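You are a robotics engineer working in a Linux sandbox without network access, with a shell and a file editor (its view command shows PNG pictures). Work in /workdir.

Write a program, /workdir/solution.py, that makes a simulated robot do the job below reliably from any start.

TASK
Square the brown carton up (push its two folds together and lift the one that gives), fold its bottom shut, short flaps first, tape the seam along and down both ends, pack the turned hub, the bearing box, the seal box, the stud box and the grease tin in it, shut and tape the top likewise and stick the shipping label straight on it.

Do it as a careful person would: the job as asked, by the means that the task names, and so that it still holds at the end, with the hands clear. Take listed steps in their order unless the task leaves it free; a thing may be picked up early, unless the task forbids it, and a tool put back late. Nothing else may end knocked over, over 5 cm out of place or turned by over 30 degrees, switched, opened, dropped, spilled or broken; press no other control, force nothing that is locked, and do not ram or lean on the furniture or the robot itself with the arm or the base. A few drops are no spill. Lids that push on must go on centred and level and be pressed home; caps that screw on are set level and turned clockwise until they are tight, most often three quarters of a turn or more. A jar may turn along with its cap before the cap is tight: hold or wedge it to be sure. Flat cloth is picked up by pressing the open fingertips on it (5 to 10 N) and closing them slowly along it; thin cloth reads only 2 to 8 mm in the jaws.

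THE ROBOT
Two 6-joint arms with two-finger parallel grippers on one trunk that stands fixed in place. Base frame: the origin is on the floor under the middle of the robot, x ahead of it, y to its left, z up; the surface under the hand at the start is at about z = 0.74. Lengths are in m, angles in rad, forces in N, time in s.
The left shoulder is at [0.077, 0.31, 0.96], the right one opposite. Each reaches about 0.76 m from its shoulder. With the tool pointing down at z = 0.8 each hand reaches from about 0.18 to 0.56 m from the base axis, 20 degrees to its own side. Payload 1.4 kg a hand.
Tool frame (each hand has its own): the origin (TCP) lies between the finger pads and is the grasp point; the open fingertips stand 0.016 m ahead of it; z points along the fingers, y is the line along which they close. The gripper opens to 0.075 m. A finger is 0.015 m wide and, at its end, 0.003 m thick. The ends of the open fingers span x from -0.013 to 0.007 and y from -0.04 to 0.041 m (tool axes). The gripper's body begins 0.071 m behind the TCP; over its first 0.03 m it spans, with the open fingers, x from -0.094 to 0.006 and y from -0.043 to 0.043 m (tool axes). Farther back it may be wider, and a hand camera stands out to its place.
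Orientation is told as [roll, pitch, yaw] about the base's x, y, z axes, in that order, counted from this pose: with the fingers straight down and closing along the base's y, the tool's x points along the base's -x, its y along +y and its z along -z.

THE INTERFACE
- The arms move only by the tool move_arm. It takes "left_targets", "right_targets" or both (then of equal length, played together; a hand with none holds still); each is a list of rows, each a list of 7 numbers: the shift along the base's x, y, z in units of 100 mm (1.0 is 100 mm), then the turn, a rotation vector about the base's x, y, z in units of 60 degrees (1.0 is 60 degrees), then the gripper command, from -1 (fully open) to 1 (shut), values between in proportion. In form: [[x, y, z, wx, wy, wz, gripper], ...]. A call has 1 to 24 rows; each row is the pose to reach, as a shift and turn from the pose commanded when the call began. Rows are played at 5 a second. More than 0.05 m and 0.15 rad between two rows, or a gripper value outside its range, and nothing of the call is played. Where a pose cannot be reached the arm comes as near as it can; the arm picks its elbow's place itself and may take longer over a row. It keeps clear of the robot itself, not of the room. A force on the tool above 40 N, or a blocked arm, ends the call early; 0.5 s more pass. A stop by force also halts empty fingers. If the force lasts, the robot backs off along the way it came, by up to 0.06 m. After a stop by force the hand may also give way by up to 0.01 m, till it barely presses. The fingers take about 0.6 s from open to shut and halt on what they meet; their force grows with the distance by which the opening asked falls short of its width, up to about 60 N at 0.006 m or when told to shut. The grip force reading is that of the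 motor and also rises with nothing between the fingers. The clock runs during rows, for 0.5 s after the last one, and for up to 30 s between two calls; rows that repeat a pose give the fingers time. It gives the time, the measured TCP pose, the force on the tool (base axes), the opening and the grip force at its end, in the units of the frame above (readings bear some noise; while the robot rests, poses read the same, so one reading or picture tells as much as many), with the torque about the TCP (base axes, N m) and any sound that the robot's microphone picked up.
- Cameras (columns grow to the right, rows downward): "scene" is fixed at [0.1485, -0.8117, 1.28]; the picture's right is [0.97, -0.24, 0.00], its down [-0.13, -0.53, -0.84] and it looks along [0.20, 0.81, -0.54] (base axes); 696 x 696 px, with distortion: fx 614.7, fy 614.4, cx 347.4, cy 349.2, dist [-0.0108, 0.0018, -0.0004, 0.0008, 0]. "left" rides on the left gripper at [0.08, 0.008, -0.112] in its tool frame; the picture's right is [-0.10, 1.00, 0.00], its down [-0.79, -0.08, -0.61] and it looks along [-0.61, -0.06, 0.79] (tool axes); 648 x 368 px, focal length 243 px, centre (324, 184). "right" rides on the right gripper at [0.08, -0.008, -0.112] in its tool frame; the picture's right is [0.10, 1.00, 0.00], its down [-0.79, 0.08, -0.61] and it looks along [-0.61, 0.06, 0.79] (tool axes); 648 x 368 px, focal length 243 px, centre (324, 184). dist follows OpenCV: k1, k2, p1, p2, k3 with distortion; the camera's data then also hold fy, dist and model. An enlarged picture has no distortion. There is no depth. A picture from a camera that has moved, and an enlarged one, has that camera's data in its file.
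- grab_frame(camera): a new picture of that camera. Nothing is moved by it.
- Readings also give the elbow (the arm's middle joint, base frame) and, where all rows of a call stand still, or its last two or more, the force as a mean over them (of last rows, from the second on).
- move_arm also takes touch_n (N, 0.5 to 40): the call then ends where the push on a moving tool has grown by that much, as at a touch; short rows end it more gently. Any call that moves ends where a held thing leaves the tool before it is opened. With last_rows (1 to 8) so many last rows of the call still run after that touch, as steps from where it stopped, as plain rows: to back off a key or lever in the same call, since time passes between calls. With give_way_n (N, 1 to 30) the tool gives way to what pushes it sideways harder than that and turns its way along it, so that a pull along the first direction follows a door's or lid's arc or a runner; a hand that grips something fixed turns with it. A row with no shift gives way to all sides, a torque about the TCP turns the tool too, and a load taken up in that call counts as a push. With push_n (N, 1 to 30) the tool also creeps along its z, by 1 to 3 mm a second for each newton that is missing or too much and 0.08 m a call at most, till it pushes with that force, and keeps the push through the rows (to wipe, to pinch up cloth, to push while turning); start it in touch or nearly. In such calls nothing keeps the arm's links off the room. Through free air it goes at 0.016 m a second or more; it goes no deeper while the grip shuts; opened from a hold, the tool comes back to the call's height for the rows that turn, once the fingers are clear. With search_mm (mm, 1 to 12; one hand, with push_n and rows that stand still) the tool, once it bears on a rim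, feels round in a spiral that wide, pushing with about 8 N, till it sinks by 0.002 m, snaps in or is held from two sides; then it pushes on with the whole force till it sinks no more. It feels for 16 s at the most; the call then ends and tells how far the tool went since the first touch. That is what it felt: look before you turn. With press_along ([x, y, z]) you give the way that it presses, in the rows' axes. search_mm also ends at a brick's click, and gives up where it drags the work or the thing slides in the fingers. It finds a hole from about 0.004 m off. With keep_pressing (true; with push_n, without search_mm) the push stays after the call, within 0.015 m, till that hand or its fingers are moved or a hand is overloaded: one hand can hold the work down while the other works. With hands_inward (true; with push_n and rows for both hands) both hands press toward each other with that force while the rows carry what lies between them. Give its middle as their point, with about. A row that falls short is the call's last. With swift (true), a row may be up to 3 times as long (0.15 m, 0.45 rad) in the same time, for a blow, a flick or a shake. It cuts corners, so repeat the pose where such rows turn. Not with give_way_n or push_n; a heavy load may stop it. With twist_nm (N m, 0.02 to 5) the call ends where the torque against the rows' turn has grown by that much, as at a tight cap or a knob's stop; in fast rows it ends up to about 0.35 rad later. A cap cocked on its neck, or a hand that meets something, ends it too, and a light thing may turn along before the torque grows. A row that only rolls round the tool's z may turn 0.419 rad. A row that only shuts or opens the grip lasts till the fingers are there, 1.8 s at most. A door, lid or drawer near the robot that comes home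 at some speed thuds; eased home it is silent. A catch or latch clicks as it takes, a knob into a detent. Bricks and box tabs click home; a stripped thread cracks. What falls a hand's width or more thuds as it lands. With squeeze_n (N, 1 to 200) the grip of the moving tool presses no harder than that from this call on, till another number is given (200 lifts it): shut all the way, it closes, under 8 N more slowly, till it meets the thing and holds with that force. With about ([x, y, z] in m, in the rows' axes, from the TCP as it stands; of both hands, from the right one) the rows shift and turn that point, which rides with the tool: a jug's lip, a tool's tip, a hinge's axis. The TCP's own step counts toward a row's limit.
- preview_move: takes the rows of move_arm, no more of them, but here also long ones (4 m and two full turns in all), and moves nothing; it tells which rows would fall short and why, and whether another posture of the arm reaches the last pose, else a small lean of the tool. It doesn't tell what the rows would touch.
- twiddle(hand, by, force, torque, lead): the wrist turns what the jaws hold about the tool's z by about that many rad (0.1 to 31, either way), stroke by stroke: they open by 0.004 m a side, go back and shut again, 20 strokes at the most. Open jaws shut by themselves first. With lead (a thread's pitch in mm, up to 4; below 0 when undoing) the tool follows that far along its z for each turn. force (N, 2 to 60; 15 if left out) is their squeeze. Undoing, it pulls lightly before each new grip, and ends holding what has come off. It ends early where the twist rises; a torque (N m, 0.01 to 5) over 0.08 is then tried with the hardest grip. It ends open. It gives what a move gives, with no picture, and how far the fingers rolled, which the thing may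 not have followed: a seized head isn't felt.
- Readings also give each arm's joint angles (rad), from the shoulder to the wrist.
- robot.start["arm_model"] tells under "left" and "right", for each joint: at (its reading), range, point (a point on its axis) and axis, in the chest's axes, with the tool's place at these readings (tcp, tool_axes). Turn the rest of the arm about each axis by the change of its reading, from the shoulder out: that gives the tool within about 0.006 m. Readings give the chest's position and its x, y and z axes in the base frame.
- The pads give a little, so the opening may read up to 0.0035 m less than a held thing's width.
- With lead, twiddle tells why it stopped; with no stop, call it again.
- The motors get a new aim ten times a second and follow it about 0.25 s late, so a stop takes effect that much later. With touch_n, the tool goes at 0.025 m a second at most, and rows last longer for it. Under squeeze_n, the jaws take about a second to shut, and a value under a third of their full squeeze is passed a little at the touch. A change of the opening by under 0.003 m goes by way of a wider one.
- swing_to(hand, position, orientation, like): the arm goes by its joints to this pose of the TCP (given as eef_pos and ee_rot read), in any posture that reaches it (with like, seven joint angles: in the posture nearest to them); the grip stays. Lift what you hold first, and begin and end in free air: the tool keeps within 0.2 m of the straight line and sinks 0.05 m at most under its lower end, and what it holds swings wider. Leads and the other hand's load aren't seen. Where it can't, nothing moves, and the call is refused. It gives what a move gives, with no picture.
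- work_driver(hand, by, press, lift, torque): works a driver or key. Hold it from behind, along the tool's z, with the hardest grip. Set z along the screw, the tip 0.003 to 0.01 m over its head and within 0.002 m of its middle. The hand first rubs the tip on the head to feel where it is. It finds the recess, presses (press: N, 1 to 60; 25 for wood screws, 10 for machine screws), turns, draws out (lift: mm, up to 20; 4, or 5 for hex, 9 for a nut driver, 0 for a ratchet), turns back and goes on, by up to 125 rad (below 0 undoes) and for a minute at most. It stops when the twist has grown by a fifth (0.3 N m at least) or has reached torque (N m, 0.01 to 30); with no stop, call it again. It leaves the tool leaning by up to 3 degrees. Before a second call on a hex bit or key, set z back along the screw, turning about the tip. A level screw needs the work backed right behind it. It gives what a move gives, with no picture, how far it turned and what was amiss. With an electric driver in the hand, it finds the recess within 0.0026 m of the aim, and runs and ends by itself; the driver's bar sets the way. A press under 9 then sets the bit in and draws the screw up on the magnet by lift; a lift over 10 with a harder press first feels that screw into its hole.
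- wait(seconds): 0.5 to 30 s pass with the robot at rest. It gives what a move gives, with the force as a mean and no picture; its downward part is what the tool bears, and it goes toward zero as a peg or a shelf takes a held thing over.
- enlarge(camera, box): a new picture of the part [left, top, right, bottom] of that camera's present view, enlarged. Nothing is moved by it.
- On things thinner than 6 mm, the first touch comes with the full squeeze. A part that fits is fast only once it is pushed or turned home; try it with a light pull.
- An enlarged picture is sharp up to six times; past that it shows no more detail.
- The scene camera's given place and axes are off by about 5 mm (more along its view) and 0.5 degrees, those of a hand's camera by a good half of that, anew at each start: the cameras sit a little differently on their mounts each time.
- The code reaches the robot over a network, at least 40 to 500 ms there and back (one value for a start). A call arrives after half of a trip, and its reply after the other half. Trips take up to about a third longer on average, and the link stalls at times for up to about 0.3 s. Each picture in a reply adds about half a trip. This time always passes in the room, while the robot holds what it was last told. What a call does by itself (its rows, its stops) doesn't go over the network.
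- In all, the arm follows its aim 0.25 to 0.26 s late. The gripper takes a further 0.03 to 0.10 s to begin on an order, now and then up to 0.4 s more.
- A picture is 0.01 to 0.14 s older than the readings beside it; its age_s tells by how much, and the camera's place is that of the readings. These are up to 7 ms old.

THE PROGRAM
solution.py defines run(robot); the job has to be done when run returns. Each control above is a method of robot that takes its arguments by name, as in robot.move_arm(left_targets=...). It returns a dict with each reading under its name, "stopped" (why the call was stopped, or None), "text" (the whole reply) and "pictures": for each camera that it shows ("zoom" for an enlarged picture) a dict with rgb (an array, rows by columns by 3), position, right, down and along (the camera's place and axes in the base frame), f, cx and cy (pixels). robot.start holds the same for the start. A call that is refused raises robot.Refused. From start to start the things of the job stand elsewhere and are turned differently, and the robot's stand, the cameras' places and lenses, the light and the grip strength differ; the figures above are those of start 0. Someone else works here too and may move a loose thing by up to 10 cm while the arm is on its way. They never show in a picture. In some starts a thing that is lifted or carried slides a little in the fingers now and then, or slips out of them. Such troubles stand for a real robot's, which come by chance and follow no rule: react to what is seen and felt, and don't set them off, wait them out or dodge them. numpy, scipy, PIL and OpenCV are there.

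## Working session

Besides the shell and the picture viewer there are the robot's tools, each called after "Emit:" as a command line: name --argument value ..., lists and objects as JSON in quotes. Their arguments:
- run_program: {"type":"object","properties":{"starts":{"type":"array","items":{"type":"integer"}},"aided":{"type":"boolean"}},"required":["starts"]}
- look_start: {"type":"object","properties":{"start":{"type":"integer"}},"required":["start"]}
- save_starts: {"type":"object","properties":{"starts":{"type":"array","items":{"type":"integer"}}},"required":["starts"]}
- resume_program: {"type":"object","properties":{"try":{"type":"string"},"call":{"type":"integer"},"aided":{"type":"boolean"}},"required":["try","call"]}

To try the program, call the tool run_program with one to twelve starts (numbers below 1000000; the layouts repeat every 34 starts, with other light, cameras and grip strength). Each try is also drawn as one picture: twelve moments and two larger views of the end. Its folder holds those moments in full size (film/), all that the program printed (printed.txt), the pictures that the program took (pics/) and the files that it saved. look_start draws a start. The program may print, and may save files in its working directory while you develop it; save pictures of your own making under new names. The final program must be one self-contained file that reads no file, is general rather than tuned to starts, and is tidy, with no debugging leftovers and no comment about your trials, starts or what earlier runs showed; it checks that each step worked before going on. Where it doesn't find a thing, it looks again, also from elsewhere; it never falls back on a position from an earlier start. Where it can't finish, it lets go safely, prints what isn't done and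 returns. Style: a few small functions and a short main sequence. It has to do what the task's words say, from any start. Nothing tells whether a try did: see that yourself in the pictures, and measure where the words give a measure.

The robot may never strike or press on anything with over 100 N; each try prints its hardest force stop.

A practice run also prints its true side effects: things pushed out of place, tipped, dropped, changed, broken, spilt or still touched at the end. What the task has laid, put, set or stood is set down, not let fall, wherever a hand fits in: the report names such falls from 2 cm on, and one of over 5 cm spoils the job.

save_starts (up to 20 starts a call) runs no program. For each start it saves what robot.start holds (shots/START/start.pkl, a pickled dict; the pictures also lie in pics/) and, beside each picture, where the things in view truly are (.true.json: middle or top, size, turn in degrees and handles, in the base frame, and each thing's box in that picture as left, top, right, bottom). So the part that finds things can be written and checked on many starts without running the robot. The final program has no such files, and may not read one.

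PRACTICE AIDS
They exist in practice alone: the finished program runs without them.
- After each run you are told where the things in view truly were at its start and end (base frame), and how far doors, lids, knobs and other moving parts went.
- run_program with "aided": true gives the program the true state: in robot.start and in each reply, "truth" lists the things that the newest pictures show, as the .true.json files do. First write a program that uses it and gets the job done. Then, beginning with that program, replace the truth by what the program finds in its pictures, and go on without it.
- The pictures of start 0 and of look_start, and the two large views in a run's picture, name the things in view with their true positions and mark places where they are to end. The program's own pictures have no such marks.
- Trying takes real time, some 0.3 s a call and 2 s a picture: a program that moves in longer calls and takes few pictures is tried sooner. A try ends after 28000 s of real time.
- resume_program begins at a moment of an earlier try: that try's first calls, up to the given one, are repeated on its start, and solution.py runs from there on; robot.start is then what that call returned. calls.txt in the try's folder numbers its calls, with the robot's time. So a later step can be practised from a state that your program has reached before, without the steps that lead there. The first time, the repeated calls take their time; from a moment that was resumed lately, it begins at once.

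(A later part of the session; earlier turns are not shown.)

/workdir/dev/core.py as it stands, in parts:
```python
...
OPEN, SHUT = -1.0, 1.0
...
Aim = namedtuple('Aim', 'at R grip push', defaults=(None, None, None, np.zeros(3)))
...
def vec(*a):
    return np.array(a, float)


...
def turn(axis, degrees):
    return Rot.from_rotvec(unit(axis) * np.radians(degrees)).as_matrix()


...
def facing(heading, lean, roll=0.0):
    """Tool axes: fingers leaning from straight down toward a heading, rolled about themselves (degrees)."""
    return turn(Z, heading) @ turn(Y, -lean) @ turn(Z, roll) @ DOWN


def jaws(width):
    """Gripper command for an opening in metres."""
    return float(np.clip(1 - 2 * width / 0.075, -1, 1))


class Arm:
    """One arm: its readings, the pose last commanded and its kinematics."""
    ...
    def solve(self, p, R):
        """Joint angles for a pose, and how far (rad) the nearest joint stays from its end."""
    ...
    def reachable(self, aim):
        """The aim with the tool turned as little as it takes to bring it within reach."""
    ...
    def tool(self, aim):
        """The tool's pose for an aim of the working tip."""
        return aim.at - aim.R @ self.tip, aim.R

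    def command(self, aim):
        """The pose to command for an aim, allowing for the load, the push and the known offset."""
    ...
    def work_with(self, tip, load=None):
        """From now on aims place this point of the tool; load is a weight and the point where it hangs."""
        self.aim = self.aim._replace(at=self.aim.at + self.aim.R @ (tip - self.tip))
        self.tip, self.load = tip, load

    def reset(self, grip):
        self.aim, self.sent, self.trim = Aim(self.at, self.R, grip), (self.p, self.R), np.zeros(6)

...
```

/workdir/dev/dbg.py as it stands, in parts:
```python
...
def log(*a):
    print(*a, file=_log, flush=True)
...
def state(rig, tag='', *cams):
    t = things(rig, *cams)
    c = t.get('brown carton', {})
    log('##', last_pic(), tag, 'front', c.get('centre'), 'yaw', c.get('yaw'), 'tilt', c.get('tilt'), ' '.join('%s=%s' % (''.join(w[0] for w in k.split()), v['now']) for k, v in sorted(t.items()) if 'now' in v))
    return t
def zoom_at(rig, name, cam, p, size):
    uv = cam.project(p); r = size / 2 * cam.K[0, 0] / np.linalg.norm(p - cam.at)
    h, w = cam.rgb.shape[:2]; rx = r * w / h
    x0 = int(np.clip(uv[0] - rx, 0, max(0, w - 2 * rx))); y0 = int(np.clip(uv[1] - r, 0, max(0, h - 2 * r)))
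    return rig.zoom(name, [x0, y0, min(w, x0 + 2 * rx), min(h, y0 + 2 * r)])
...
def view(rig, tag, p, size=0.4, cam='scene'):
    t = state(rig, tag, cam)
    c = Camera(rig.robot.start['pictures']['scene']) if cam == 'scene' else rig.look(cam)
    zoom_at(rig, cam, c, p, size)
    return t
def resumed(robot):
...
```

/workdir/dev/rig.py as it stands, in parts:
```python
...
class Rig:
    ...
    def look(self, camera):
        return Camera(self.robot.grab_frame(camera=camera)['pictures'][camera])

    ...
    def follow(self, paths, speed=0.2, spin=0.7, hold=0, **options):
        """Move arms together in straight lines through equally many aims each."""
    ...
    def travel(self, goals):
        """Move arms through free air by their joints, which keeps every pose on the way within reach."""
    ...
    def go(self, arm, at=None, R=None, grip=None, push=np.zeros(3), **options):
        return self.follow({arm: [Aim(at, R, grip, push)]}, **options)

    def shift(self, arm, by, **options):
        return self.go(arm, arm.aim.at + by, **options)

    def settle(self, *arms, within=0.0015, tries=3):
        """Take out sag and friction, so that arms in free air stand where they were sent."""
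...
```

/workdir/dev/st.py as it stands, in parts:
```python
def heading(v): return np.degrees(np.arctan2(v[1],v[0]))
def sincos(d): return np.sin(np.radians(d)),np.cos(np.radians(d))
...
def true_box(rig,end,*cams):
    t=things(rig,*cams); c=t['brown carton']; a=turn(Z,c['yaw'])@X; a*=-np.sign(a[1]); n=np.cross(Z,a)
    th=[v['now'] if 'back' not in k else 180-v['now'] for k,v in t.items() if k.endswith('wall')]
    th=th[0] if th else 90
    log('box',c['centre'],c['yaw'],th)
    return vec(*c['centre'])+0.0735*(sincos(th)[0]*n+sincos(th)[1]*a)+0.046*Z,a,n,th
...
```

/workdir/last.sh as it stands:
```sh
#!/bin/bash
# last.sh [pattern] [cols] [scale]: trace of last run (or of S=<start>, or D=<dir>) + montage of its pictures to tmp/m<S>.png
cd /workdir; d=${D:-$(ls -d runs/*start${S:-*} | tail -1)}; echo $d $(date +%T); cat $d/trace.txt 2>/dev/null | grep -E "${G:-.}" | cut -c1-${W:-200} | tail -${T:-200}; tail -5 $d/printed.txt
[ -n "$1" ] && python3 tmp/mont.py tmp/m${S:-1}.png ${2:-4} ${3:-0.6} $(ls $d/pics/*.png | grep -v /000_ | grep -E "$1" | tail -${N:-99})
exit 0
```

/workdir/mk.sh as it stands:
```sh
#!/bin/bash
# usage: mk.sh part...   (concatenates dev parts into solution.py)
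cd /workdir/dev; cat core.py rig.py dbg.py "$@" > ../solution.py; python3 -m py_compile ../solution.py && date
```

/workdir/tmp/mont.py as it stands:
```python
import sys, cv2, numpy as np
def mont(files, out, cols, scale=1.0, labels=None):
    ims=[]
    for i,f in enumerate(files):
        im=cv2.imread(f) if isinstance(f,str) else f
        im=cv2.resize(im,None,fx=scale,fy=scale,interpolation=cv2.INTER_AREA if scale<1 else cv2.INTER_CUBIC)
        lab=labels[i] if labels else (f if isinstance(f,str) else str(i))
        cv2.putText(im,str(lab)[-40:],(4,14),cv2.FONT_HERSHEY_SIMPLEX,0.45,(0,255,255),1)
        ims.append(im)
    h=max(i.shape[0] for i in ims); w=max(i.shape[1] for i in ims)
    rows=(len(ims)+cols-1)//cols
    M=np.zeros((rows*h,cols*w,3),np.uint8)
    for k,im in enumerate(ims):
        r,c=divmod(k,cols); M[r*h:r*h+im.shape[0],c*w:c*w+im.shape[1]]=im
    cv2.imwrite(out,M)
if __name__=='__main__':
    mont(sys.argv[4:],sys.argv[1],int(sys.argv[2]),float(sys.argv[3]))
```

```bash
cd /workdir && S=41 ./last.sh zoom 4 0.55
```

```text
runs/024_start41 14:23:25
keys ['stopped', 'text', 'time', 'left_eef_pos', 'left_ee_rot', 'left_force', 'left_moment', 'left_width', 'left_gripper_force', 'left_joint angles', 'left_elbow', 'right_eef_pos', 'right_ee_rot', 'ri
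box [0.352, -0.125, 0.861] -98.0 87.4
1.016641054875061 0.3129029286605256
L t124 at 320,-133,963 e -1,-1,2 d -1,0,0 F 1,-1,-1 w0.2 
R t124 at 527,-146,959 e -1,-1,-2 d 0,1,0 F 3,0,0 w0.0 
L t125 at 321,-131,960 e 0,1,-2 d 0,0,0 F -1,2,-1 w0.2 
R t125 at 527,-145,962 e -1,0,1 d 0,0,0 F 4,0,1 w0.0 
L t126 at 320,-131,961 e 0,1,0 d 0,0,0 F 0,1,0 w0.2 
## 104  front [0.352, -0.125, 0.861] yaw -98.0 tilt 90 bbf=-1.4 btf=1.3 bw=92.6 fbf=-1.4 ftf=-0.5 lbf=94.4 ltf=0.2 lw=87.4 rbf=93.6 rtf=-0.0 rw=87.4
L t128 at 347,-136,971 e 1,0,4 d 0,-1,1 F -4,1,-1 w0.2 
R t128 at 498,-141,968 e -4,0,1 d 0,1,0 F 5,-1,0 w0.0 
## 106 0 front [0.347, -0.125, 0.861] yaw -99.0 tilt 90 bbf=7.2 btf=1.1 bw=92.5 fbf=5.6 ftf=-0.3 lbf=90.4 ltf=0.2 lw=87.5 rbf=90.2 rtf=-0.0 rw=87.5
L t130 at 356,-136,969 e -10,-1,5 d 0,1,-1 F -5,1,2 w0.2 
R t130 at 488,-142,966 e 7,0,3 d 0,-2,0 F 6,0,1 w0.0 
## 108 20 front [0.348, -0.125, 0.861] yaw -99.0 tilt 90 bbf=14.3 btf=1.1 bw=92.6 fbf=12.7 ftf=-0.2 lbf=90.4 ltf=0.2 lw=87.4 rbf=90.2 rtf=-0.0 rw=87.4
L t132 at 365,-136,965 e -21,-5,12 d -1,2,-2 F -7,1,4 w0.2 
R t132 at 482,-143,964 e 19,3,11 d 0,-6,0 F 10,2,4 w0.0 
## 110 40 front [0.349, -0.125, 0.861] yaw -100.0 tilt 90 bbf=20.9 btf=1.1 bw=92.6 fbf=20.9 ftf=-0.2 lbf=90.4 ltf=0.2 lw=87.4 rbf=90.2 rtf=-0.0 rw=87.4
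L t134 at 382,-137,950 e -18,-12,13 d -3,1,-3 F -6,2,4 w0.2 
R t134 at 466,-143,951 e 17,9,14 d 1,-6,1 F 4,2,5 w0.0 
## 112 60 front [0.349, -0.125, 0.861] yaw -100.0 tilt 90 bbf=41.5 btf=1.0 bw=92.6 fbf=49.6 ftf=-0.1 lbf=90.4 ltf=0.2 lw=87.4 rbf=90.2 rtf=-0.0 rw=87.4
L t136 at 389,-128,932 e -18,-10,10 d -2,2,-2 F -5,-1,6 w0.2 
R t136 at 454,-156,930 e 12,3,8 d 0,-4,0 F 1,-1,5 w0.0 
## 114 75 front [0.348, -0.125, 0.861] yaw -100.0 tilt 90 bbf=67.8 btf=0.8 bw=92.6 fbf=73.3 ftf=0.0 lbf=90.4 ltf=0.2 lw=87.4 rbf=90.2 rtf=-0.0 rw=87.4
L t138 at 403,-122,921 e -7,-11,14 d -3,0,-1 F 2,-2,8 w0.2 
R t138 at 448,-160,915 e 9,6,8 d 0,-3,1 F 2,2,5 w0.0 
## 116 90 front [0.347, -0.125, 0.861] yaw -100.0 tilt 90 bbf=86.4 btf=0.0 bw=92.6 fbf=90.3 ftf=0.9 lbf=90.4 ltf=0.2 lw=87.4 rbf=90.2 rtf=-0.0 rw=87.4
## 117  front [0.347, -0.125, 0.861] yaw -100.0 tilt 90 bbf=86.4 btf=0.0 bw=92.6 fbf=90.3 ftf=0.9 lbf=90.4 ltf=0.2 lw=87.4 rbf=90.2 rtf=-0.0 rw=87.4
L t144 at 436,-39,1011 e -2,0,4 d 0,-1,0 F -1,0,0 w0.2 
R t144 at 409,-237,1027 e -2,1,0 d 0,0,0 F 0,0,0 w0.0 
## 120 free front [0.345, -0.13, 0.861] yaw -100.0 tilt 90 bbf=46.3 btf=-0.3 bw=90.8 fbf=49.0 ftf=1.2 lbf=90.3 ltf=0.2 lw=89.2 rbf=90.1 rtf=-0.0 rw=89.2
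R t150 at 398,-497,983 e -2,3,3 d 0,0,1 F -4,2,-2 w75.2 
R t152 at 443,-539,853 e 1,1,5 d 0,0,0 F -1,0,2 w75.2 
R t153 at 441,-540,848 e -2,0,0 d 0,0,0 F -1,1,0 w75.2 
R t154 at 442,-541,847 e -1,-1,-1 d 0,0,0 F 0,0,-1 w75.2 
R t155 at 442,-541,847 e 0,0,-1 d 0,0,0 F -2,1,0 w75.2 
R t157 at 442,-543,770 e 0,-3,2 d -1,0,0 F -1,2,0 w75.2 
R t158 at 443,-542,768 e 0,-1,0 d 0,0,0 F 0,0,0 w75.2 
R t160 at 443,-542,768 e 1,-2,0 d 0,0,0 F 1,1,1 w21.8 
R t163 at 479,-579,768 e 1,0,0 d 0,0,0 F -2,2,0 w21.8 
R t165 at 479,-578,765 e 1,1,-3 d 0,0,0 F 0,0,0 w74.7 
R t166 at 478,-578,859 e 0,1,-9 d 0,0,0 F -3,2,-1 w74.7 
R t172 at 463,-572,872 e -2,2,1 d 0,0,0 F -3,4,0 w74.7 
R t174 at 471,-586,870 e 0,3,2 d 0,0,0 F -4,4,-1 w74.7 
R t175 at 470,-590,870 e 0,-1,2 d 0,0,0 F -2,1,0 w74.7 
R t176 at 470,-589,869 e 0,-1,1 d 0,0,0 F 1,0,0 w74.7 
R t177 at 470,-586,867 e -1,2,-1 d 0,1,0 F -4,3,-1 w74.7 
R t179 at 470,-590,770 e -1,-2,2 d 0,0,0 F -1,1,1 w74.7 
R t180 at 468,-587,763 e -2,1,-5 d 0,1,0 F 0,0,0 w74.7 
R t181 at 469,-586,763 e -1,2,-5 d 0,1,0 F -4,3,0 w74.7 
R t182 at 471,-590,768 e 0,-1,-1 d 0,0,0 F -3,2,1 w74.7 
R t184 at 472,-589,768 e 1,-1,0 d 0,0,0 F -1,1,1 w21.8 
{'name': 'red tape gun', 'centre': [0.498, -0.534, 0.769], 'size': [0.307, 0.125, 0.058], 'yaw': 49.0, 'tilt': 0, 'foot_top_z': [0.74, 0.798], 'handles': [[0.45, -0.616, 0.769]]}
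rel [[0.9655, 0.0146, 0.26], [0.0149, -0.9999, 0.001], [0.26, 0.0029, -0.9656]] tip [0.1931, 0.0368, 0.0514] load [0.0862, -0.0153, 0.0224]
R t187 at 631,-460,972 e 4,-1,4 d 0,-1,0 F 3,-4,-4 w21.8 
box [0.345, -0.13, 0.861] -100.0 89.2
L t189 at 429,-82,980 e 2,2,3 d 0,-1,1 F -4,1,-2 w59.8 
L t190 at 428,-84,978 e 1,1,1 d 0,0,0 F -4,3,-1 w59.8 
L t191 at 426,-85,978 e -1,-1,1 d 0,0,0 F 0,0,0 w59.8 
L t192 at 427,-86,976 e -1,-2,-1 d 0,0,0 F -4,2,-2 w59.8 
L t197 at 429,-88,915 e 1,-4,6 d 0,0,0 F 1,0,18 w59.8 
## 155 held front [0.346, -0.13, 0.861] yaw -100.0 tilt 90 bbf=90.3 btf=0.6 bw=90.8 fbf=90.3 ftf=0.6 lbf=90.3 ltf=0.2 lw=89.2 rbf=90.1 rw=89.2
```

```bash
cd /workdir && cp dev/e.py dev/e_long.py && tail -4 runs/024_start41/calls.txt
cat > dev/e.py <<'EOF'
def run(robot):
    rig=resumed(robot); L,R=rig.left,rig.right
    c,a,n,th=true_box(rig,'bottom'); d=heading(a)
    rel=Rot.from_matrix([[0.9655, 0.0146, 0.26], [0.0149, -0.9999, 0.001], [0.26, 0.0029, -0.9656]]).as_matrix()
    R.work_with(vec(0.1931, 0.0368, 0.0514),(4.2,vec(0.0862, -0.0153, 0.0224))); R.reset(SHUT); R.sent=R.command(R.aim)
    W=lambda al: turn(Z,d)@turn(Y,al)@turn(X,90)@rel
    edge=c+.105*a+.002*Z
    for al in (90,60): log(al,R.solve(*R.tool(Aim(edge+.012*a-.04*Z,W(al)))))
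    rig.travel({R:Aim(edge+.07*a-.04*Z,W(90))}); rig.settle(R); view(rig,'',edge,.3)
    rig.go(R,edge+.02*a-.04*Z,speed=.05); rig.settle(R); view(rig,'',edge,.16)
    rig.go(R,edge+.012*a-.04*Z,push=-4*a,speed=.03,hold=4); view(rig,'pressed',edge,.16)
    rig.go(R,edge+.012*a-.02*Z,push=-4*a,speed=.03,hold=1); view(rig,'',edge,.16)
    rig.go(R,edge+.012*a,push=-4*a,speed=.03,hold=1); view(rig,'',edge,.16)
    o=lambda x: sincos(x)[1]*a+sincos(x)[0]*Z
    rig.follow({R:[Aim(edge+.012*o(x),W(90-x/3),push=-4*o(x)) for x in (30,60,90)]},speed=.03); view(rig,'',edge,.16)
    rig.go(R,edge+.012*Z-.04*a,W(60),push=-5*Z,speed=.03,hold=1); view(rig,'',edge,.2)
    rig.go(R,edge+.012*Z-.08*a,W(60),push=-5*Z,speed=.03,hold=1); view(rig,'',edge,.3); rig.look('right')
EOF
./mk.sh st.py e.py
```

```text
127 192.4 s move_arm
128 197.3 s move_arm
129 197.6 s grab_frame
130 198.0 s enlarge
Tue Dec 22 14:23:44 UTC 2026
```

Emit:
resume_program --try "024_start41" --call 128 --aided true

```text
start 41: the program ran to its end; ended at 233 s after 30 calls; force stops 0; side effects: kit carton back bottom is still touched; kit carton front bottom is still touched; kit gun is still touched; picture: runs/025_start41/film.png
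truly, at the start (base frame, m): brown carton middle [0.45, -0.125, 0.742], turned -90.0 degrees; turned hub middle [0.49, 0.199, 0.755], turned 74.0 degrees; brown carton inside top [0.41, -0.125, 0.818], turned -90.0 degrees; bearing box middle [0.346, 0.024, 0.75], turned 169.0 degrees; seal box middle [0.321, 0.172, 0.751], turned 34.0 degrees; stud box middle [0.478, 0.04, 0.754], turned -144.0 degrees; grease tin middle [0.338, 0.253, 0.753], turned -25.0 degrees; shipping label middle [0.568, 0.11, 0.815], turned -90.0 degrees; brown carton left bottom flap middle [0.37, -0.095, 0.748], turned to 0.0 degrees (shut 90.0, open 0.0); brown carton front bottom flap middle [0.366, -0.125, 0.742], turned to 0.0 degrees (shut 90.0, open 0.0); brown carton back bottom flap middle [0.366, -0.275, 0.751], turned to 0.0 degrees (shut 90.0, open 0.0); brown carton left wall middle [0.45, -0.095, 0.748], turned to 2.0 degrees (shut 90.0, open 0.0); brown carton right bottom flap middle [0.37, -0.305, 0.744], turned to -0.0 degrees (shut 90.0, open 0.0); brown carton back wall middle [0.45, -0.275, 0.751], turned to 178.0 degrees (shut 90.0, open 0.0); brown carton right wall middle [0.45, -0.305, 0.744], turned to 2.0 degrees (shut 90.0, open 0.0); brown carton left top flap middle [0.53, -0.095, 0.748], turned to 0.0 degrees (shut 90.0, open 0.0)
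truly, at the end (base frame, m): brown carton middle [0.346, -0.13, 0.861], turned -100.0 degrees; bearing box middle [0.345, 0.031, 0.75], turned 174.0 degrees; seal box middle [0.321, 0.172, 0.751], turned 34.0 degrees; grease tin middle [0.338, 0.253, 0.753], turned -25.0 degrees; brown carton left bottom flap middle [0.432, -0.076, 0.903], turned to 90.3 degrees (shut 90.0, open 0.0); brown carton left wall middle [0.439, -0.039, 0.861], turned to 89.2 degrees (shut 90.0, open 0.0); red tape gun middle [0.42, -0.148, 1.067], turned -93.0 degrees; brown carton front bottom flap middle [0.383, -0.137, 0.907], turned to 90.3 degrees (shut 90.0, open 0.0); brown carton back bottom flap middle [0.459, -0.152, 0.907], turned to 90.3 degrees (shut 90.0, open 0.0); brown carton back wall middle [0.497, -0.158, 0.861], turned to 90.8 degrees (shut 90.0, open 0.0); brown carton left top flap middle [0.439, -0.039, 0.781], turned to 0.2 degrees (shut 90.0, open 0.0); brown carton right bottom flap middle [0.41, -0.212, 0.903], turned to 90.1 degrees (shut 90.0, open 0.0); brown carton front top flap middle [0.346, -0.13, 0.778], turned to 0.8 degrees (shut 90.0, open 0.0); brown carton back top flap middle [0.497, -0.158, 0.778], turned to 0.3 degrees (shut 90.0, open 0.0); brown carton right wall middle [0.403, -0.25, 0.861], turned to 89.2 degrees (shut 90.0, open 0.0); brown carton right top flap middle [0.403, -0.25, 0.782], turned to -0.0 degrees (shut 90.0, open 0.0)
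truly, parts that move: brown carton left bottom flap turns from 90 (shut) to 0 (open) degrees: 0 at the start, 0 to 94.4 on the way, 90.3 at the end; brown carton front bottom flap turns from 90 (shut) to 0 (open) degrees: 0 at the start, -1.4 to 90.3 on the way, 90.3 at the end; brown carton back bottom flap turns from 90 (shut) to 0 (open) degrees: 0 at the start, -1.4 to 90.3 on the way, 90.3 at the end; brown carton left wall turns from 90 (shut) to 0 (open) degrees: 2 at the start, 2 to 89.2 on the way, 89.2 at the end; brown carton right bottom flap turns from 90 (shut) to 0 (open) degrees: -0 at the start, -0 to 93.6 on the way, 90.1 at the end; brown carton back wall turns from 90 (shut) to 0 (open) degrees: 178 at the start, 90.8 to 178 on the way, 90.8 at the end; brown carton right wall turns from 90 (shut) to 0 (open) degrees: 2 at the start, 2 to 89.2 on the way, 89.2 at the end; brown carton left top flap turns from 90 (shut) to 0 (open) degrees: 0 at the start, 0 to 0.2 on the way, 0.2 at the end
```

```bash
cd /workdir && S=41 ./last.sh zoom 4 0.55
```

```text
runs/025_start41 14:27:35
keys ['stopped', 'text', 'time', 'left_eef_pos', 'left_ee_rot', 'left_force', 'left_moment', 'left_width', 'left_gripper_force', 'left_joint angles', 'left_elbow', 'right_eef_pos', 'right_ee_rot', 'ri
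box [0.346, -0.13, 0.861] -100.0 89.2
90 (array([ 0.183, -0.623,  2.431,  0.043,  1.917,  0.082]), 0.6234177269371535)
60 (array([ 0.704, -0.215,  2.247, -0.051,  2.544, -0.208]), 0.5623180957979965)
R t204 at 392,-292,884 e -2,0,0 d 1,0,0 F 0,0,-5 w21.8 
R t205 at 386,-315,870 e -2,1,1 d 1,0,0 F 2,-1,-3 w21.8 
R t206 at 388,-315,869 e 0,1,0 d 0,0,0 F 0,0,-4 w21.8 
## 165  front [0.346, -0.13, 0.861] yaw -100.0 tilt 90 bbf=90.3 btf=0.3 bw=90.8 fbf=90.3 ftf=0.8 lbf=90.3 ltf=0.2 lw=89.2 rbf=90.1 rw=89.2
R t209 at 394,-268,866 e -3,-1,-3 d 0,0,0 F 1,-1,-4 w21.8 
R t210 at 397,-266,869 e 1,0,0 d 0,0,0 F 1,1,-3 w21.8 
## 169  front [0.346, -0.13, 0.861] yaw -100.0 tilt 90 bbf=90.3 btf=0.3 bw=90.8 fbf=90.3 ftf=0.8 lbf=90.3 ltf=0.2 lw=89.2 rbf=90.1 rw=89.2
R t214 at 400,-257,871 e 2,2,2 d 1,0,0 F -2,-3,-5 w21.8  heard:rip
## 172 pressed front [0.346, -0.13, 0.861] yaw -100.0 tilt 90 bbf=90.3 btf=0.3 bw=90.8 fbf=90.3 ftf=0.8 lbf=90.3 ltf=0.2 lw=89.2 rbf=90.1 rw=89.2
R t217 at 399,-256,888 e 2,3,-1 d 1,0,0 F -1,-3,-6 w21.8 
## 175  front [0.346, -0.13, 0.861] yaw -100.0 tilt 90 bbf=90.3 btf=0.3 bw=90.8 fbf=90.3 ftf=0.8 lbf=90.3 ltf=0.2 lw=89.2 rbf=90.1 rw=89.2
R t219 at 408,-251,918 e 10,8,9 d 2,-2,0 F -1,-4,-3 w21.8  heard:rip
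## 178  front [0.346, -0.13, 0.861] yaw -100.0 tilt 90 bbf=90.3 btf=0.3 bw=90.8 fbf=90.3 ftf=0.8 lbf=90.3 ltf=0.2 lw=89.2 rbf=90.1 rw=89.2
R t225 at 404,-238,920 e 4,9,-1 d 2,-1,1 F 1,1,0 w21.8 
## 181  front [0.346, -0.13, 0.861] yaw -100.0 tilt 90 bbf=90.3 btf=0.3 bw=90.8 fbf=90.3 ftf=0.8 lbf=90.3 ltf=0.2 lw=89.2 rbf=90.1 rw=89.2
R t228 at 404,-216,919 e -2,-8,-2 d -1,1,0 F -2,-1,-3 w21.8  heard:rip
## 184  front [0.346, -0.13, 0.861] yaw -100.0 tilt 90 bbf=90.3 btf=0.3 bw=90.8 fbf=90.3 ftf=0.8 lbf=90.3 ltf=0.2 lw=89.2 rbf=90.1 rw=89.2
R t232 at 411,-176,920 e -3,-8,-1 d -1,1,0 F 0,-2,-1 w21.8  heard:rip
## 187  front [0.346, -0.13, 0.861] yaw -100.0 tilt 90 bbf=90.3 btf=0.3 bw=90.8 fbf=90.3 ftf=0.8 lbf=90.3 ltf=0.2 lw=89.2 rbf=90.1 rw=89.2
```

View /workdir/tmp/m41.png

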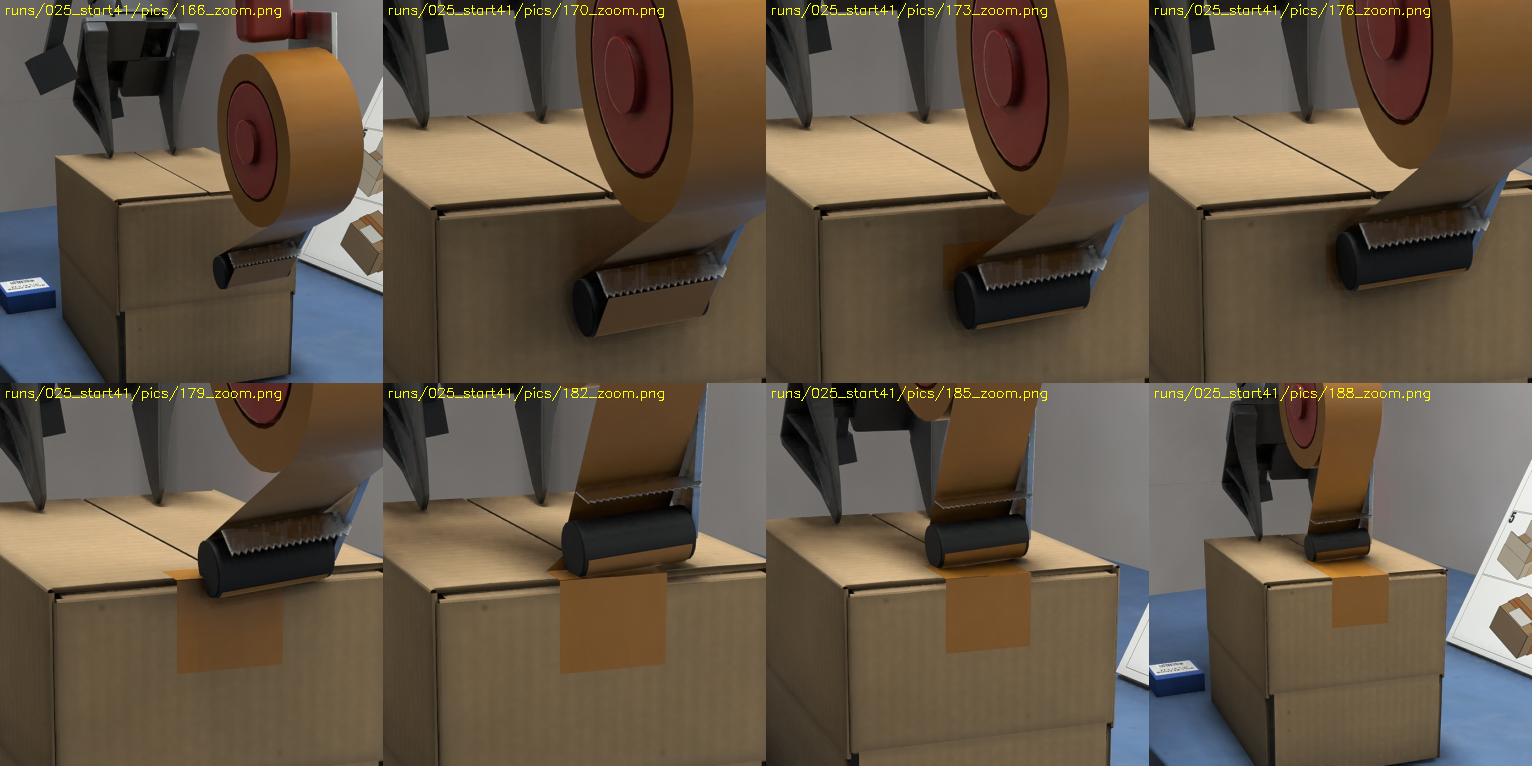

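```bash
cd /workdir && tail -5 runs/025_start41/calls.txt
cat > dev/e.py <<'EOF'
def run(robot):
    rig=resumed(robot); L,R=rig.left,rig.right
    c,a,n,th=true_box(rig,'bottom'); d=heading(a)
    rel=Rot.from_matrix([[0.9655, 0.0146, 0.26], [0.0149, -0.9999, 0.001], [0.26, 0.0029, -0.9656]]).as_matrix()
    W=lambda al: turn(Z,d)@turn(Y,al)@turn(X,90)@rel
    edge=c+.105*a+.002*Z
    R.work_with(vec(0.1931, 0.0368, 0.0514),(4.2,vec(0.0862, -0.0153, 0.0224))); R.aim=Aim(edge+.012*Z-.08*a,W(60),SHUT,-5*Z); R.sent=R.command(R.aim)
    L.aim=Aim(c-.06*a+.002*Z,facing(d,50),jaws(.06),-14*Z); L.sent=L.command(L.aim)
    rig.go(L,c-.07*a+.01*Z,speed=.05); rig.go(L,c-.14*a+.06*Z); rig.travel({L:Aim(vec(.42,.33,.95),facing(0,20))}); view(rig,'',c,.3)
    end=c-.105*a+.002*Z
    cam=lambda tag='': (state(rig,tag),zoom_at(rig,'left',rig.look('left'),end,.25))
    rig.go(L,vec(.5,.25,.85),facing(-100,90,-90))
    rig.go(R,end+.012*Z+.05*a,W(50),push=-5*Z,speed=.04,hold=1); view(rig,'',c,.3)
    rig.go(R,end+.012*Z+.005*a,W(45),push=-3*Z,speed=.04,hold=1); cam()
    o=lambda x: -sincos(x)[0]*a+sincos(x)[1]*Z
    rig.follow({R:[Aim(end+.012*o(x),W(45),push=-1.5*o(x)) for x in (30,60,90)]},speed=.03); cam()
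    rig.go(R,end-.012*a-.02*Z,push=1.5*a,speed=.03,hold=1); cam()
    rig.go(R,end-.012*a-.045*Z,push=1.5*a,speed=.03,hold=1); cam()
    for al in (55,65,80):
        rig.go(R,end-.013*a-.047*Z,W(al),push=1.5*a,speed=.03,hold=1); cam(str(al))
    rig.go(R,end-.04*a-.07*Z,speed=.03,hold=1); cam(); view(rig,'',c,.4)
    rig.go(R,end-.06*a+.03*Z,speed=.05,hold=1); cam(); view(rig,'',c,.4)
EOF
./mk.sh st.py e.py
```

```text
154 229.3 s enlarge
155 231.9 s move_arm
156 232.2 s grab_frame
157 232.6 s enlarge
158 233.1 s grab_frame
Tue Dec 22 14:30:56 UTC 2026
```

Emit:
resume_program --try "025_start41" --call 155 --aided true

```text
start 41: the program ran to its end; ended at 297 s after 53 calls; force stops 0; side effects: kit gun is still touched; picture: runs/026_start41/film.png
truly, at the start (base frame, m): brown carton middle [0.45, -0.125, 0.742], turned -90.0 degrees; turned hub middle [0.49, 0.199, 0.755], turned 74.0 degrees; brown carton inside top [0.41, -0.125, 0.818], turned -90.0 degrees; bearing box middle [0.346, 0.024, 0.75], turned 169.0 degrees; seal box middle [0.321, 0.172, 0.751], turned 34.0 degrees; stud box middle [0.478, 0.04, 0.754], turned -144.0 degrees; grease tin middle [0.338, 0.253, 0.753], turned -25.0 degrees; shipping label middle [0.568, 0.11, 0.815], turned -90.0 degrees; brown carton left bottom flap middle [0.37, -0.095, 0.748], turned to 0.0 degrees (shut 90.0, open 0.0); brown carton front bottom flap middle [0.366, -0.125, 0.742], turned to 0.0 degrees (shut 90.0, open 0.0); brown carton back bottom flap middle [0.366, -0.275, 0.751], turned to 0.0 degrees (shut 90.0, open 0.0); brown carton left wall middle [0.45, -0.095, 0.748], turned to 2.0 degrees (shut 90.0, open 0.0); brown carton right bottom flap middle [0.37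, -0.305, 0.744], turned to -0.0 degrees (shut 90.0, open 0.0); brown carton back wall middle [0.45, -0.275, 0.751], turned to 178.0 degrees (shut 90.0, open 0.0); brown carton right wall middle [0.45, -0.305, 0.744], turned to 2.0 degrees (shut 90.0, open 0.0); brown carton left top flap middle [0.53, -0.095, 0.748], turned to 0.0 degrees (shut 90.0, open 0.0)
truly, at the end (base frame, m): brown carton middle [0.319, -0.232, 0.861], turned -100.0 degrees; turned hub middle [0.49, 0.199, 0.755], turned 74.0 degrees; brown carton inside top [0.394, -0.246, 0.901], turned -100.0 degrees; bearing box middle [0.345, 0.031, 0.75], turned 174.0 degrees; seal box middle [0.321, 0.172, 0.751], turned 34.0 degrees; stud box middle [0.479, 0.045, 0.754], turned -147.0 degrees; grease tin middle [0.338, 0.253, 0.753], turned -25.0 degrees; shipping label middle [0.568, 0.11, 0.815], turned -90.0 degrees; red tape gun middle [0.445, -0.009, 1.083], turned -75.0 degrees; label feeder middle [0.601, 0.11, 0.777], turned -90.0 degrees; brown carton left wall middle [0.413, -0.142, 0.861], turned to 89.1 degrees (shut 90.0, open 0.0); brown carton front bottom flap middle [0.356, -0.239, 0.907], turned to 90.3 degrees (shut 90.0, open 0.0); brown carton back bottom flap middle [0.432, -0.255, 0.907], turned to 90.1 degrees (shut 90.0, open 0.0); brown carton left top flap middle [0.413, -0.143, 0.782], turned to 1.4 degrees (shut 90.0, open 0.0); brown carton back wall middle [0.469, -0.262, 0.861], turned to 90.9 degrees (shut 90.0, open 0.0); brown carton right bottom flap middle [0.382, -0.315, 0.903], turned to 90.1 degrees (shut 90.0, open 0.0)
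truly, parts that move: brown carton left bottom flap turns from 90 (shut) to 0 (open) degrees: 0 at the start, 0 to 90.3 on the way, 90.2 at the end; brown carton front bottom flap turns from 90 (shut) to 0 (open) degrees: 0 at the start, 0 to 90.3 on the way, 90.3 at the end; brown carton back bottom flap turns from 90 (shut) to 0 (open) degrees: 0 at the start, 0 to 90.3 on the way, 90.1 at the end; brown carton left wall turns from 90 (shut) to 0 (open) degrees: 2 at the start, 2 to 89.2 on the way, 89.1 at the end; brown carton right bottom flap turns from 90 (shut) to 0 (open) degrees: -0 at the start, -0 to 90.1 on the way, 90.1 at the end; brown carton back wall turns from 90 (shut) to 0 (open) degrees: 178 at the start, 90.8 to 178 on the way, 90.9 at the end; brown carton right wall turns from 90 (shut) to 0 (open) degrees: 2 at the start, 2 to 89.2 on the way, 89.1 at the end; brown carton left top flap turns from 90 (shut) to 0 (open) degrees: 0 at the start, 0 to 1.4 on the way, 1.4 at the end
```

```bash
cd /workdir && S=41 ./last.sh zoom 4 0.55
```

```text
runs/026_start41 14:36:06
keys ['stopped', 'text', 'time', 'left_eef_pos', 'left_ee_rot', 'left_force', 'left_moment', 'left_width', 'left_gripper_force', 'left_joint angles', 'left_elbow', 'right_eef_pos', 'right_ee_rot', 'ri
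box [0.346, -0.13, 0.861] -100.0 89.2
L t236 at 430,-82,922 e -1,-7,5 d -1,-1,-1 F 4,-2,0 w60.0 
L t237 at 439,-8,960 e -3,-2,-7 d 1,1,0 F -3,0,-1 w59.8 
L t242 at 418,326,947 e -2,-4,-3 d -1,0,-1 F 2,0,1 w59.8 
## 197  front [0.346, -0.13, 0.861] yaw -100.0 tilt 90 bbf=90.3 btf=0.3 bw=90.9 fbf=90.3 ftf=0.8 lbf=90.3 lw=89.1 rbf=90.1 rtf=-0.0 rw=89.1
L t248 at 477,268,874 e -4,0,1 d 43,-90,-2 F -1,0,1 w59.8 
L t254 at 498,251,850 e -2,1,0 d 14,-47,0 F -2,-1,1 w59.8 
L t256 at 499,248,850 e -1,-2,0 d 0,-1,1 F 3,2,-1 w59.8 
R t260 at 429,-92,920 e 1,-2,-1 d 0,0,0 F 0,-1,-1 w21.8  heard:rip, rip, rip
## 204  front [0.346, -0.13, 0.861] yaw -100.0 tilt 90 bbf=90.1 btf=0.3 bw=90.9 fbf=90.3 ftf=0.8 lbf=90.3 lw=89.1 rbf=90.1 rtf=-0.0 rw=89.1
R t264 at 436,-48,922 e 1,-2,1 d -1,0,0 F 0,2,-1 w21.8  heard:rip
## 207  front [0.346, -0.13, 0.861] yaw -100.0 tilt 90 bbf=90.1 btf=0.3 bw=90.9 fbf=90.3 ftf=0.8 lbf=90.3 lw=89.1 rbf=90.1 rtf=-0.0 rw=89.1
R t267 at 438,-52,923 e 0,-24,14 d -4,0,-1 F 1,6,-2 w21.8 
## 211  front [0.346, -0.13, 0.861] yaw -100.0 tilt 90 bbf=90.1 bw=90.9 fbf=90.3 lbf=90.3 ltf=0.2 lw=89.1
R t270 at 433,-66,921 e -6,-38,32 d -7,0,-2 F 1,5,0 w21.8  heard:rip
## 215  front [0.346, -0.13, 0.861] yaw -100.0 tilt 90 bbf=90.1 bw=90.9 fbf=90.3 lbf=90.2 ltf=0.2 lw=89.1
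R t274 at 427,-84,920 e -11,-55,56 d -11,0,-3 F 0,2,2 w21.8  heard:rip
## 219  front [0.346, -0.13, 0.861] yaw -100.0 tilt 90 bbf=90.0 bw=90.9 fbf=90.3 lbf=90.2 ltf=0.2 lw=89.1
R t277 at 427,-92,920 e -11,-64,58 d -12,-1,-4 F 1,1,4 w21.8  heard:rip
## 223 55 front [0.346, -0.13, 0.861] yaw -100.0 tilt 90 bbf=90.0 bw=90.9 fbf=90.3 lbf=90.2 lw=89.1 rbf=90.1
R t281 at 431,-96,918 e -8,-69,56 d -11,-2,-5 F -1,1,6 w21.8 
## 227 65 front [0.347, -0.131, 0.861] yaw -100.0 tilt 90 bbf=90.0 bw=90.9 fbf=90.3 lbf=90.2 lw=89.1 rbf=90.1
R t285 at 463,-64,920 e 24,-36,58 d -2,-7,-7 F -2,-1,8 w21.8 
## 231 80 front [0.352, -0.131, 0.861] yaw -100.0 tilt 90 bbf=90.0 bw=90.9 fbf=90.3 lbf=90.2 lw=89.1 rbf=90.1
R t289 at 450,1,846 e 7,2,7 d 1,-1,-1 F 0,-1,-4 w21.8  heard:snap
## 235  front [0.319, -0.232, 0.861] yaw -100.0 tilt 90 bbf=90.1 bw=90.9 fbf=90.3 lbf=90.2 ltf=1.4 lw=89.1
## 238  front [0.319, -0.232, 0.861] yaw -100.0 tilt 90 bbf=90.1 bw=90.9 fbf=90.3 lbf=90.2 ltf=1.4 lw=89.1
R t295 at 449,18,943 e 2,0,4 d 0,-1,0 F 0,-1,-5 w21.9 
## 241  front [0.319, -0.232, 0.861] yaw -100.0 tilt 90 bbf=90.1 bw=90.9 fbf=90.3 ltf=1.4 lw=89.1 rbf=90.1
## 244  front [0.319, -0.232, 0.861] yaw -100.0 tilt 90 bbf=90.1 bw=90.9 fbf=90.3 lbf=90.2 ltf=1.4 lw=89.1
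```

View /workdir/tmp/m41.png

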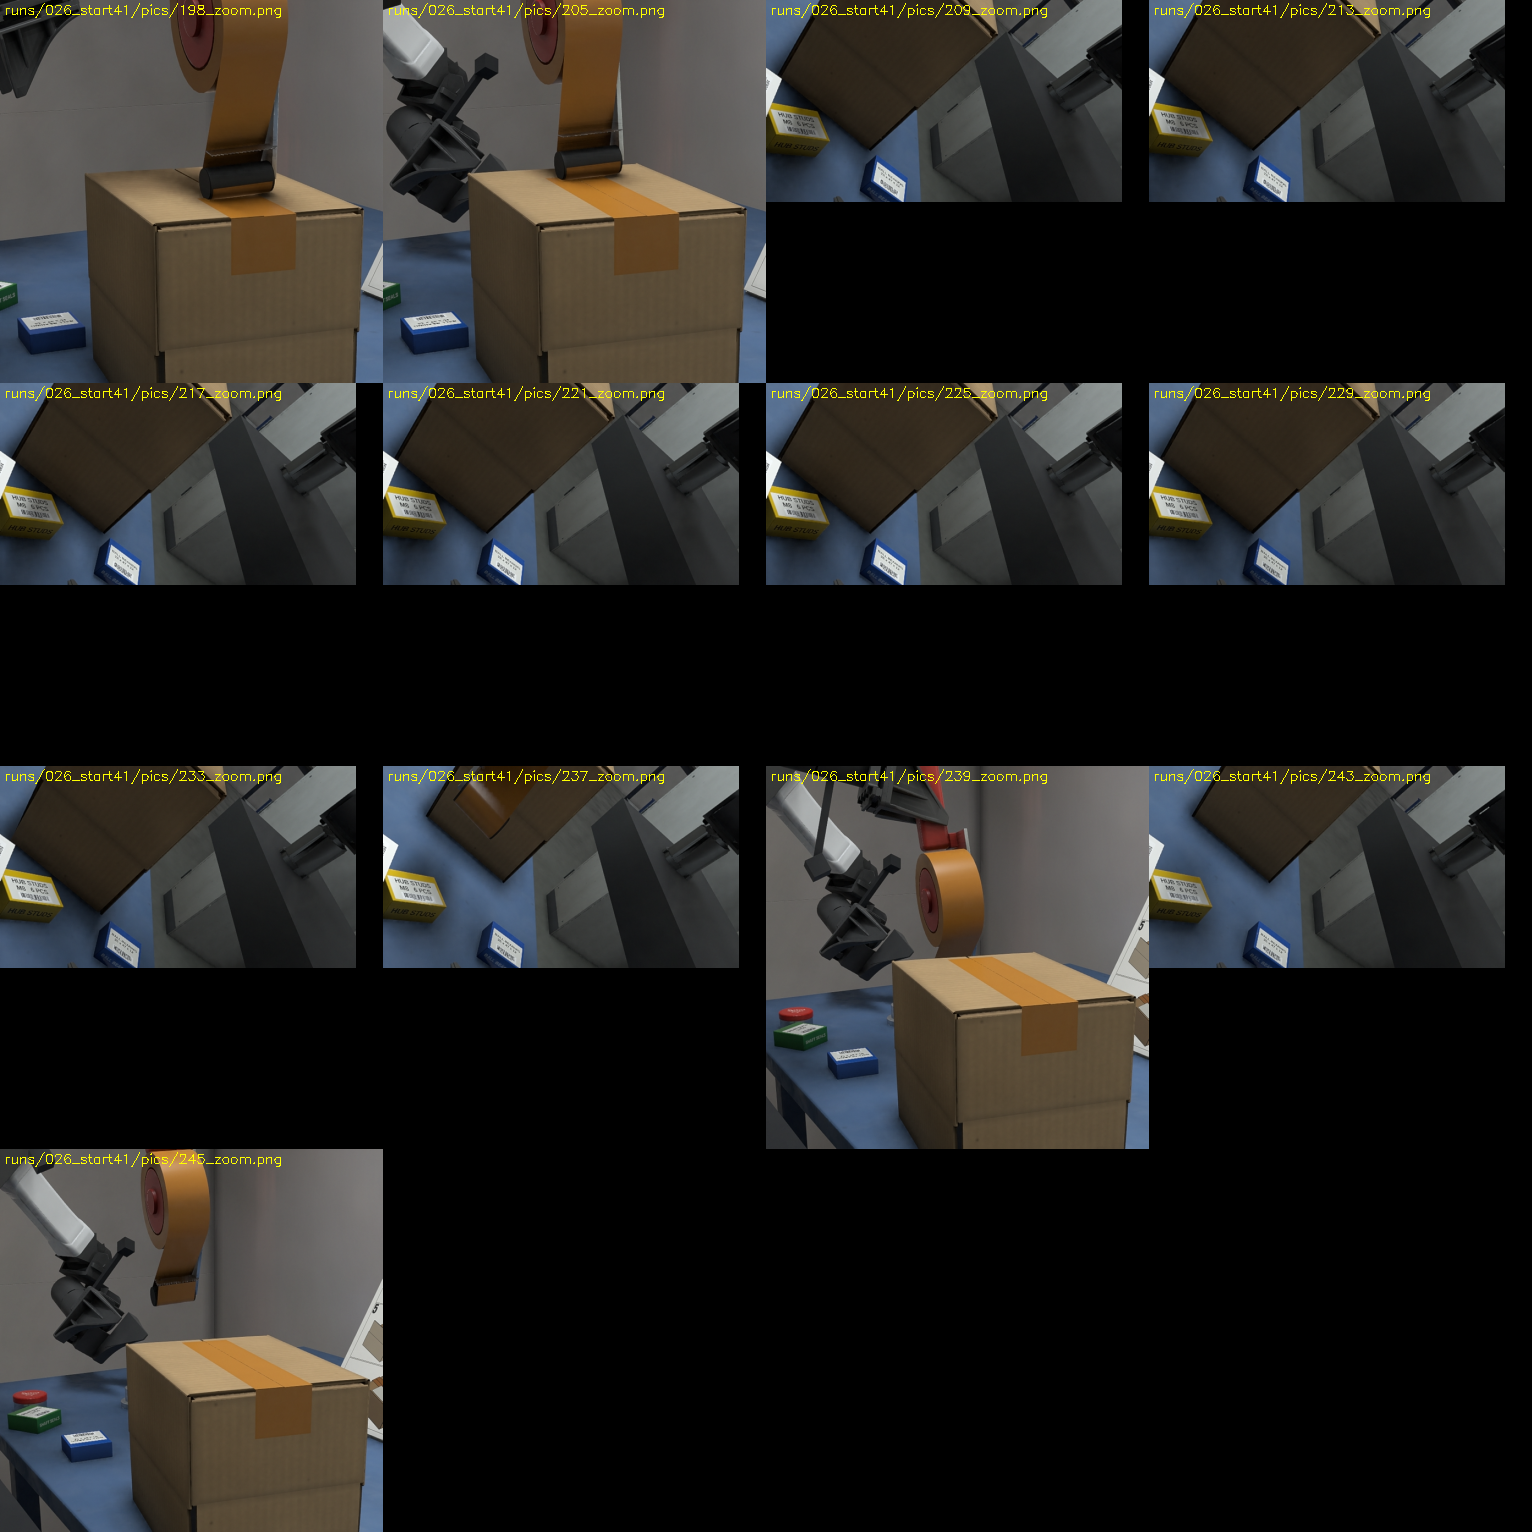

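```bash
cd /workdir && grep -n "" runs/026_start41/calls.txt | sed -n 156,175p
cat >> dev/dbg.py <<'EOF'
def spy(rig,arm,eye,target,roll=0):
    v=target-eye; Rm=facing(heading(v),90-np.degrees(np.arctan2(-v[2],np.hypot(v[0],v[1])))-25,roll)
    rig.travel({arm:Aim(eye-Rm@vec(.08,0,-.112)+Rm@arm.tip,Rm,OPEN)})
EOF
cat > dev/e.py <<'EOF'
def run(robot):
    rig=resumed(robot); L,R=rig.left,rig.right
    c,a,n,th=true_box(rig,'bottom'); d=heading(a)
    rel=Rot.from_matrix([[0.9655, 0.0146, 0.26], [0.0149, -0.9999, 0.001], [0.26, 0.0029, -0.9656]]).as_matrix()
    W=lambda al: turn(Z,d)@turn(Y,al)@turn(X,90)@rel
    end=c-.105*a+.002*Z
    R.work_with(vec(0.1931, 0.0368, 0.0514),(4.2,vec(0.0862, -0.0153, 0.0224))); R.aim=Aim(end+.012*Z+.05*a,W(50),SHUT,-5*Z); R.sent=R.command(R.aim)
    L.reset(OPEN); rig.shift(L,.1*Z)
    spy(rig,L,vec(.56,.17,.9),end-.02*Z)
    def cam(tag=''):
        state(rig,tag); log('   roller',((R.at-end)@np.c_[a,n,Z]*1000).round()); zoom_at(rig,'left',rig.look('left'),end-.02*Z,.14)
    rig.go(R,end+.012*Z+.005*a,W(45),push=-3*Z,speed=.04,hold=1); cam()
    rig.go(R,end+.012*Z-.005*a,push=-1*Z,speed=.04,hold=1); cam()
    rig.go(R,end+.012*Z-.025*a,speed=.04,hold=1); rig.settle(R); cam()
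    rig.go(R,end-.02*Z-.025*a,speed=.04,hold=1); cam()
    rig.go(R,end-.045*Z-.02*a,speed=.04,hold=1); rig.settle(R); cam()
    rig.go(R,end-.045*Z-.014*a,speed=.04,hold=1); cam()
    rig.go(R,end-.045*Z-.008*a,speed=.04,hold=1); cam()
    for al in (52,60,68,76):
        rig.go(R,end-.012*a-.047*Z,W(al),speed=.03,hold=1); cam(str(al))
    rig.go(R,end-.04*a-.07*Z,speed=.03,hold=1); cam()
    rig.go(R,end-.06*a+.03*Z,speed=.05,hold=1); cam()
EOF
./mk.sh st.py e.py
```

```text
156:156 232.2 s grab_frame
157:157 232.6 s grab_frame
158:158 235.6 s move_arm
159:159 237.1 s move_arm
160:160 241.9 s move_arm
161:161 242.2 s grab_frame
162:162 242.8 s enlarge
163:163 248.5 s move_arm
164:164 254.4 s move_arm
165:165 256.5 s move_arm
166:166 260.5 s move_arm
167:167 260.8 s grab_frame
168:168 261.3 s enlarge
169:169 263.9 s move_arm
170:170 264.2 s grab_frame
171:171 264.6 s grab_frame
172:172 265.1 s enlarge
173:173 266.8 s move_arm
174:174 267.1 s grab_frame
175:175 267.6 s grab_frame
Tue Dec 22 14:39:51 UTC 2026
```

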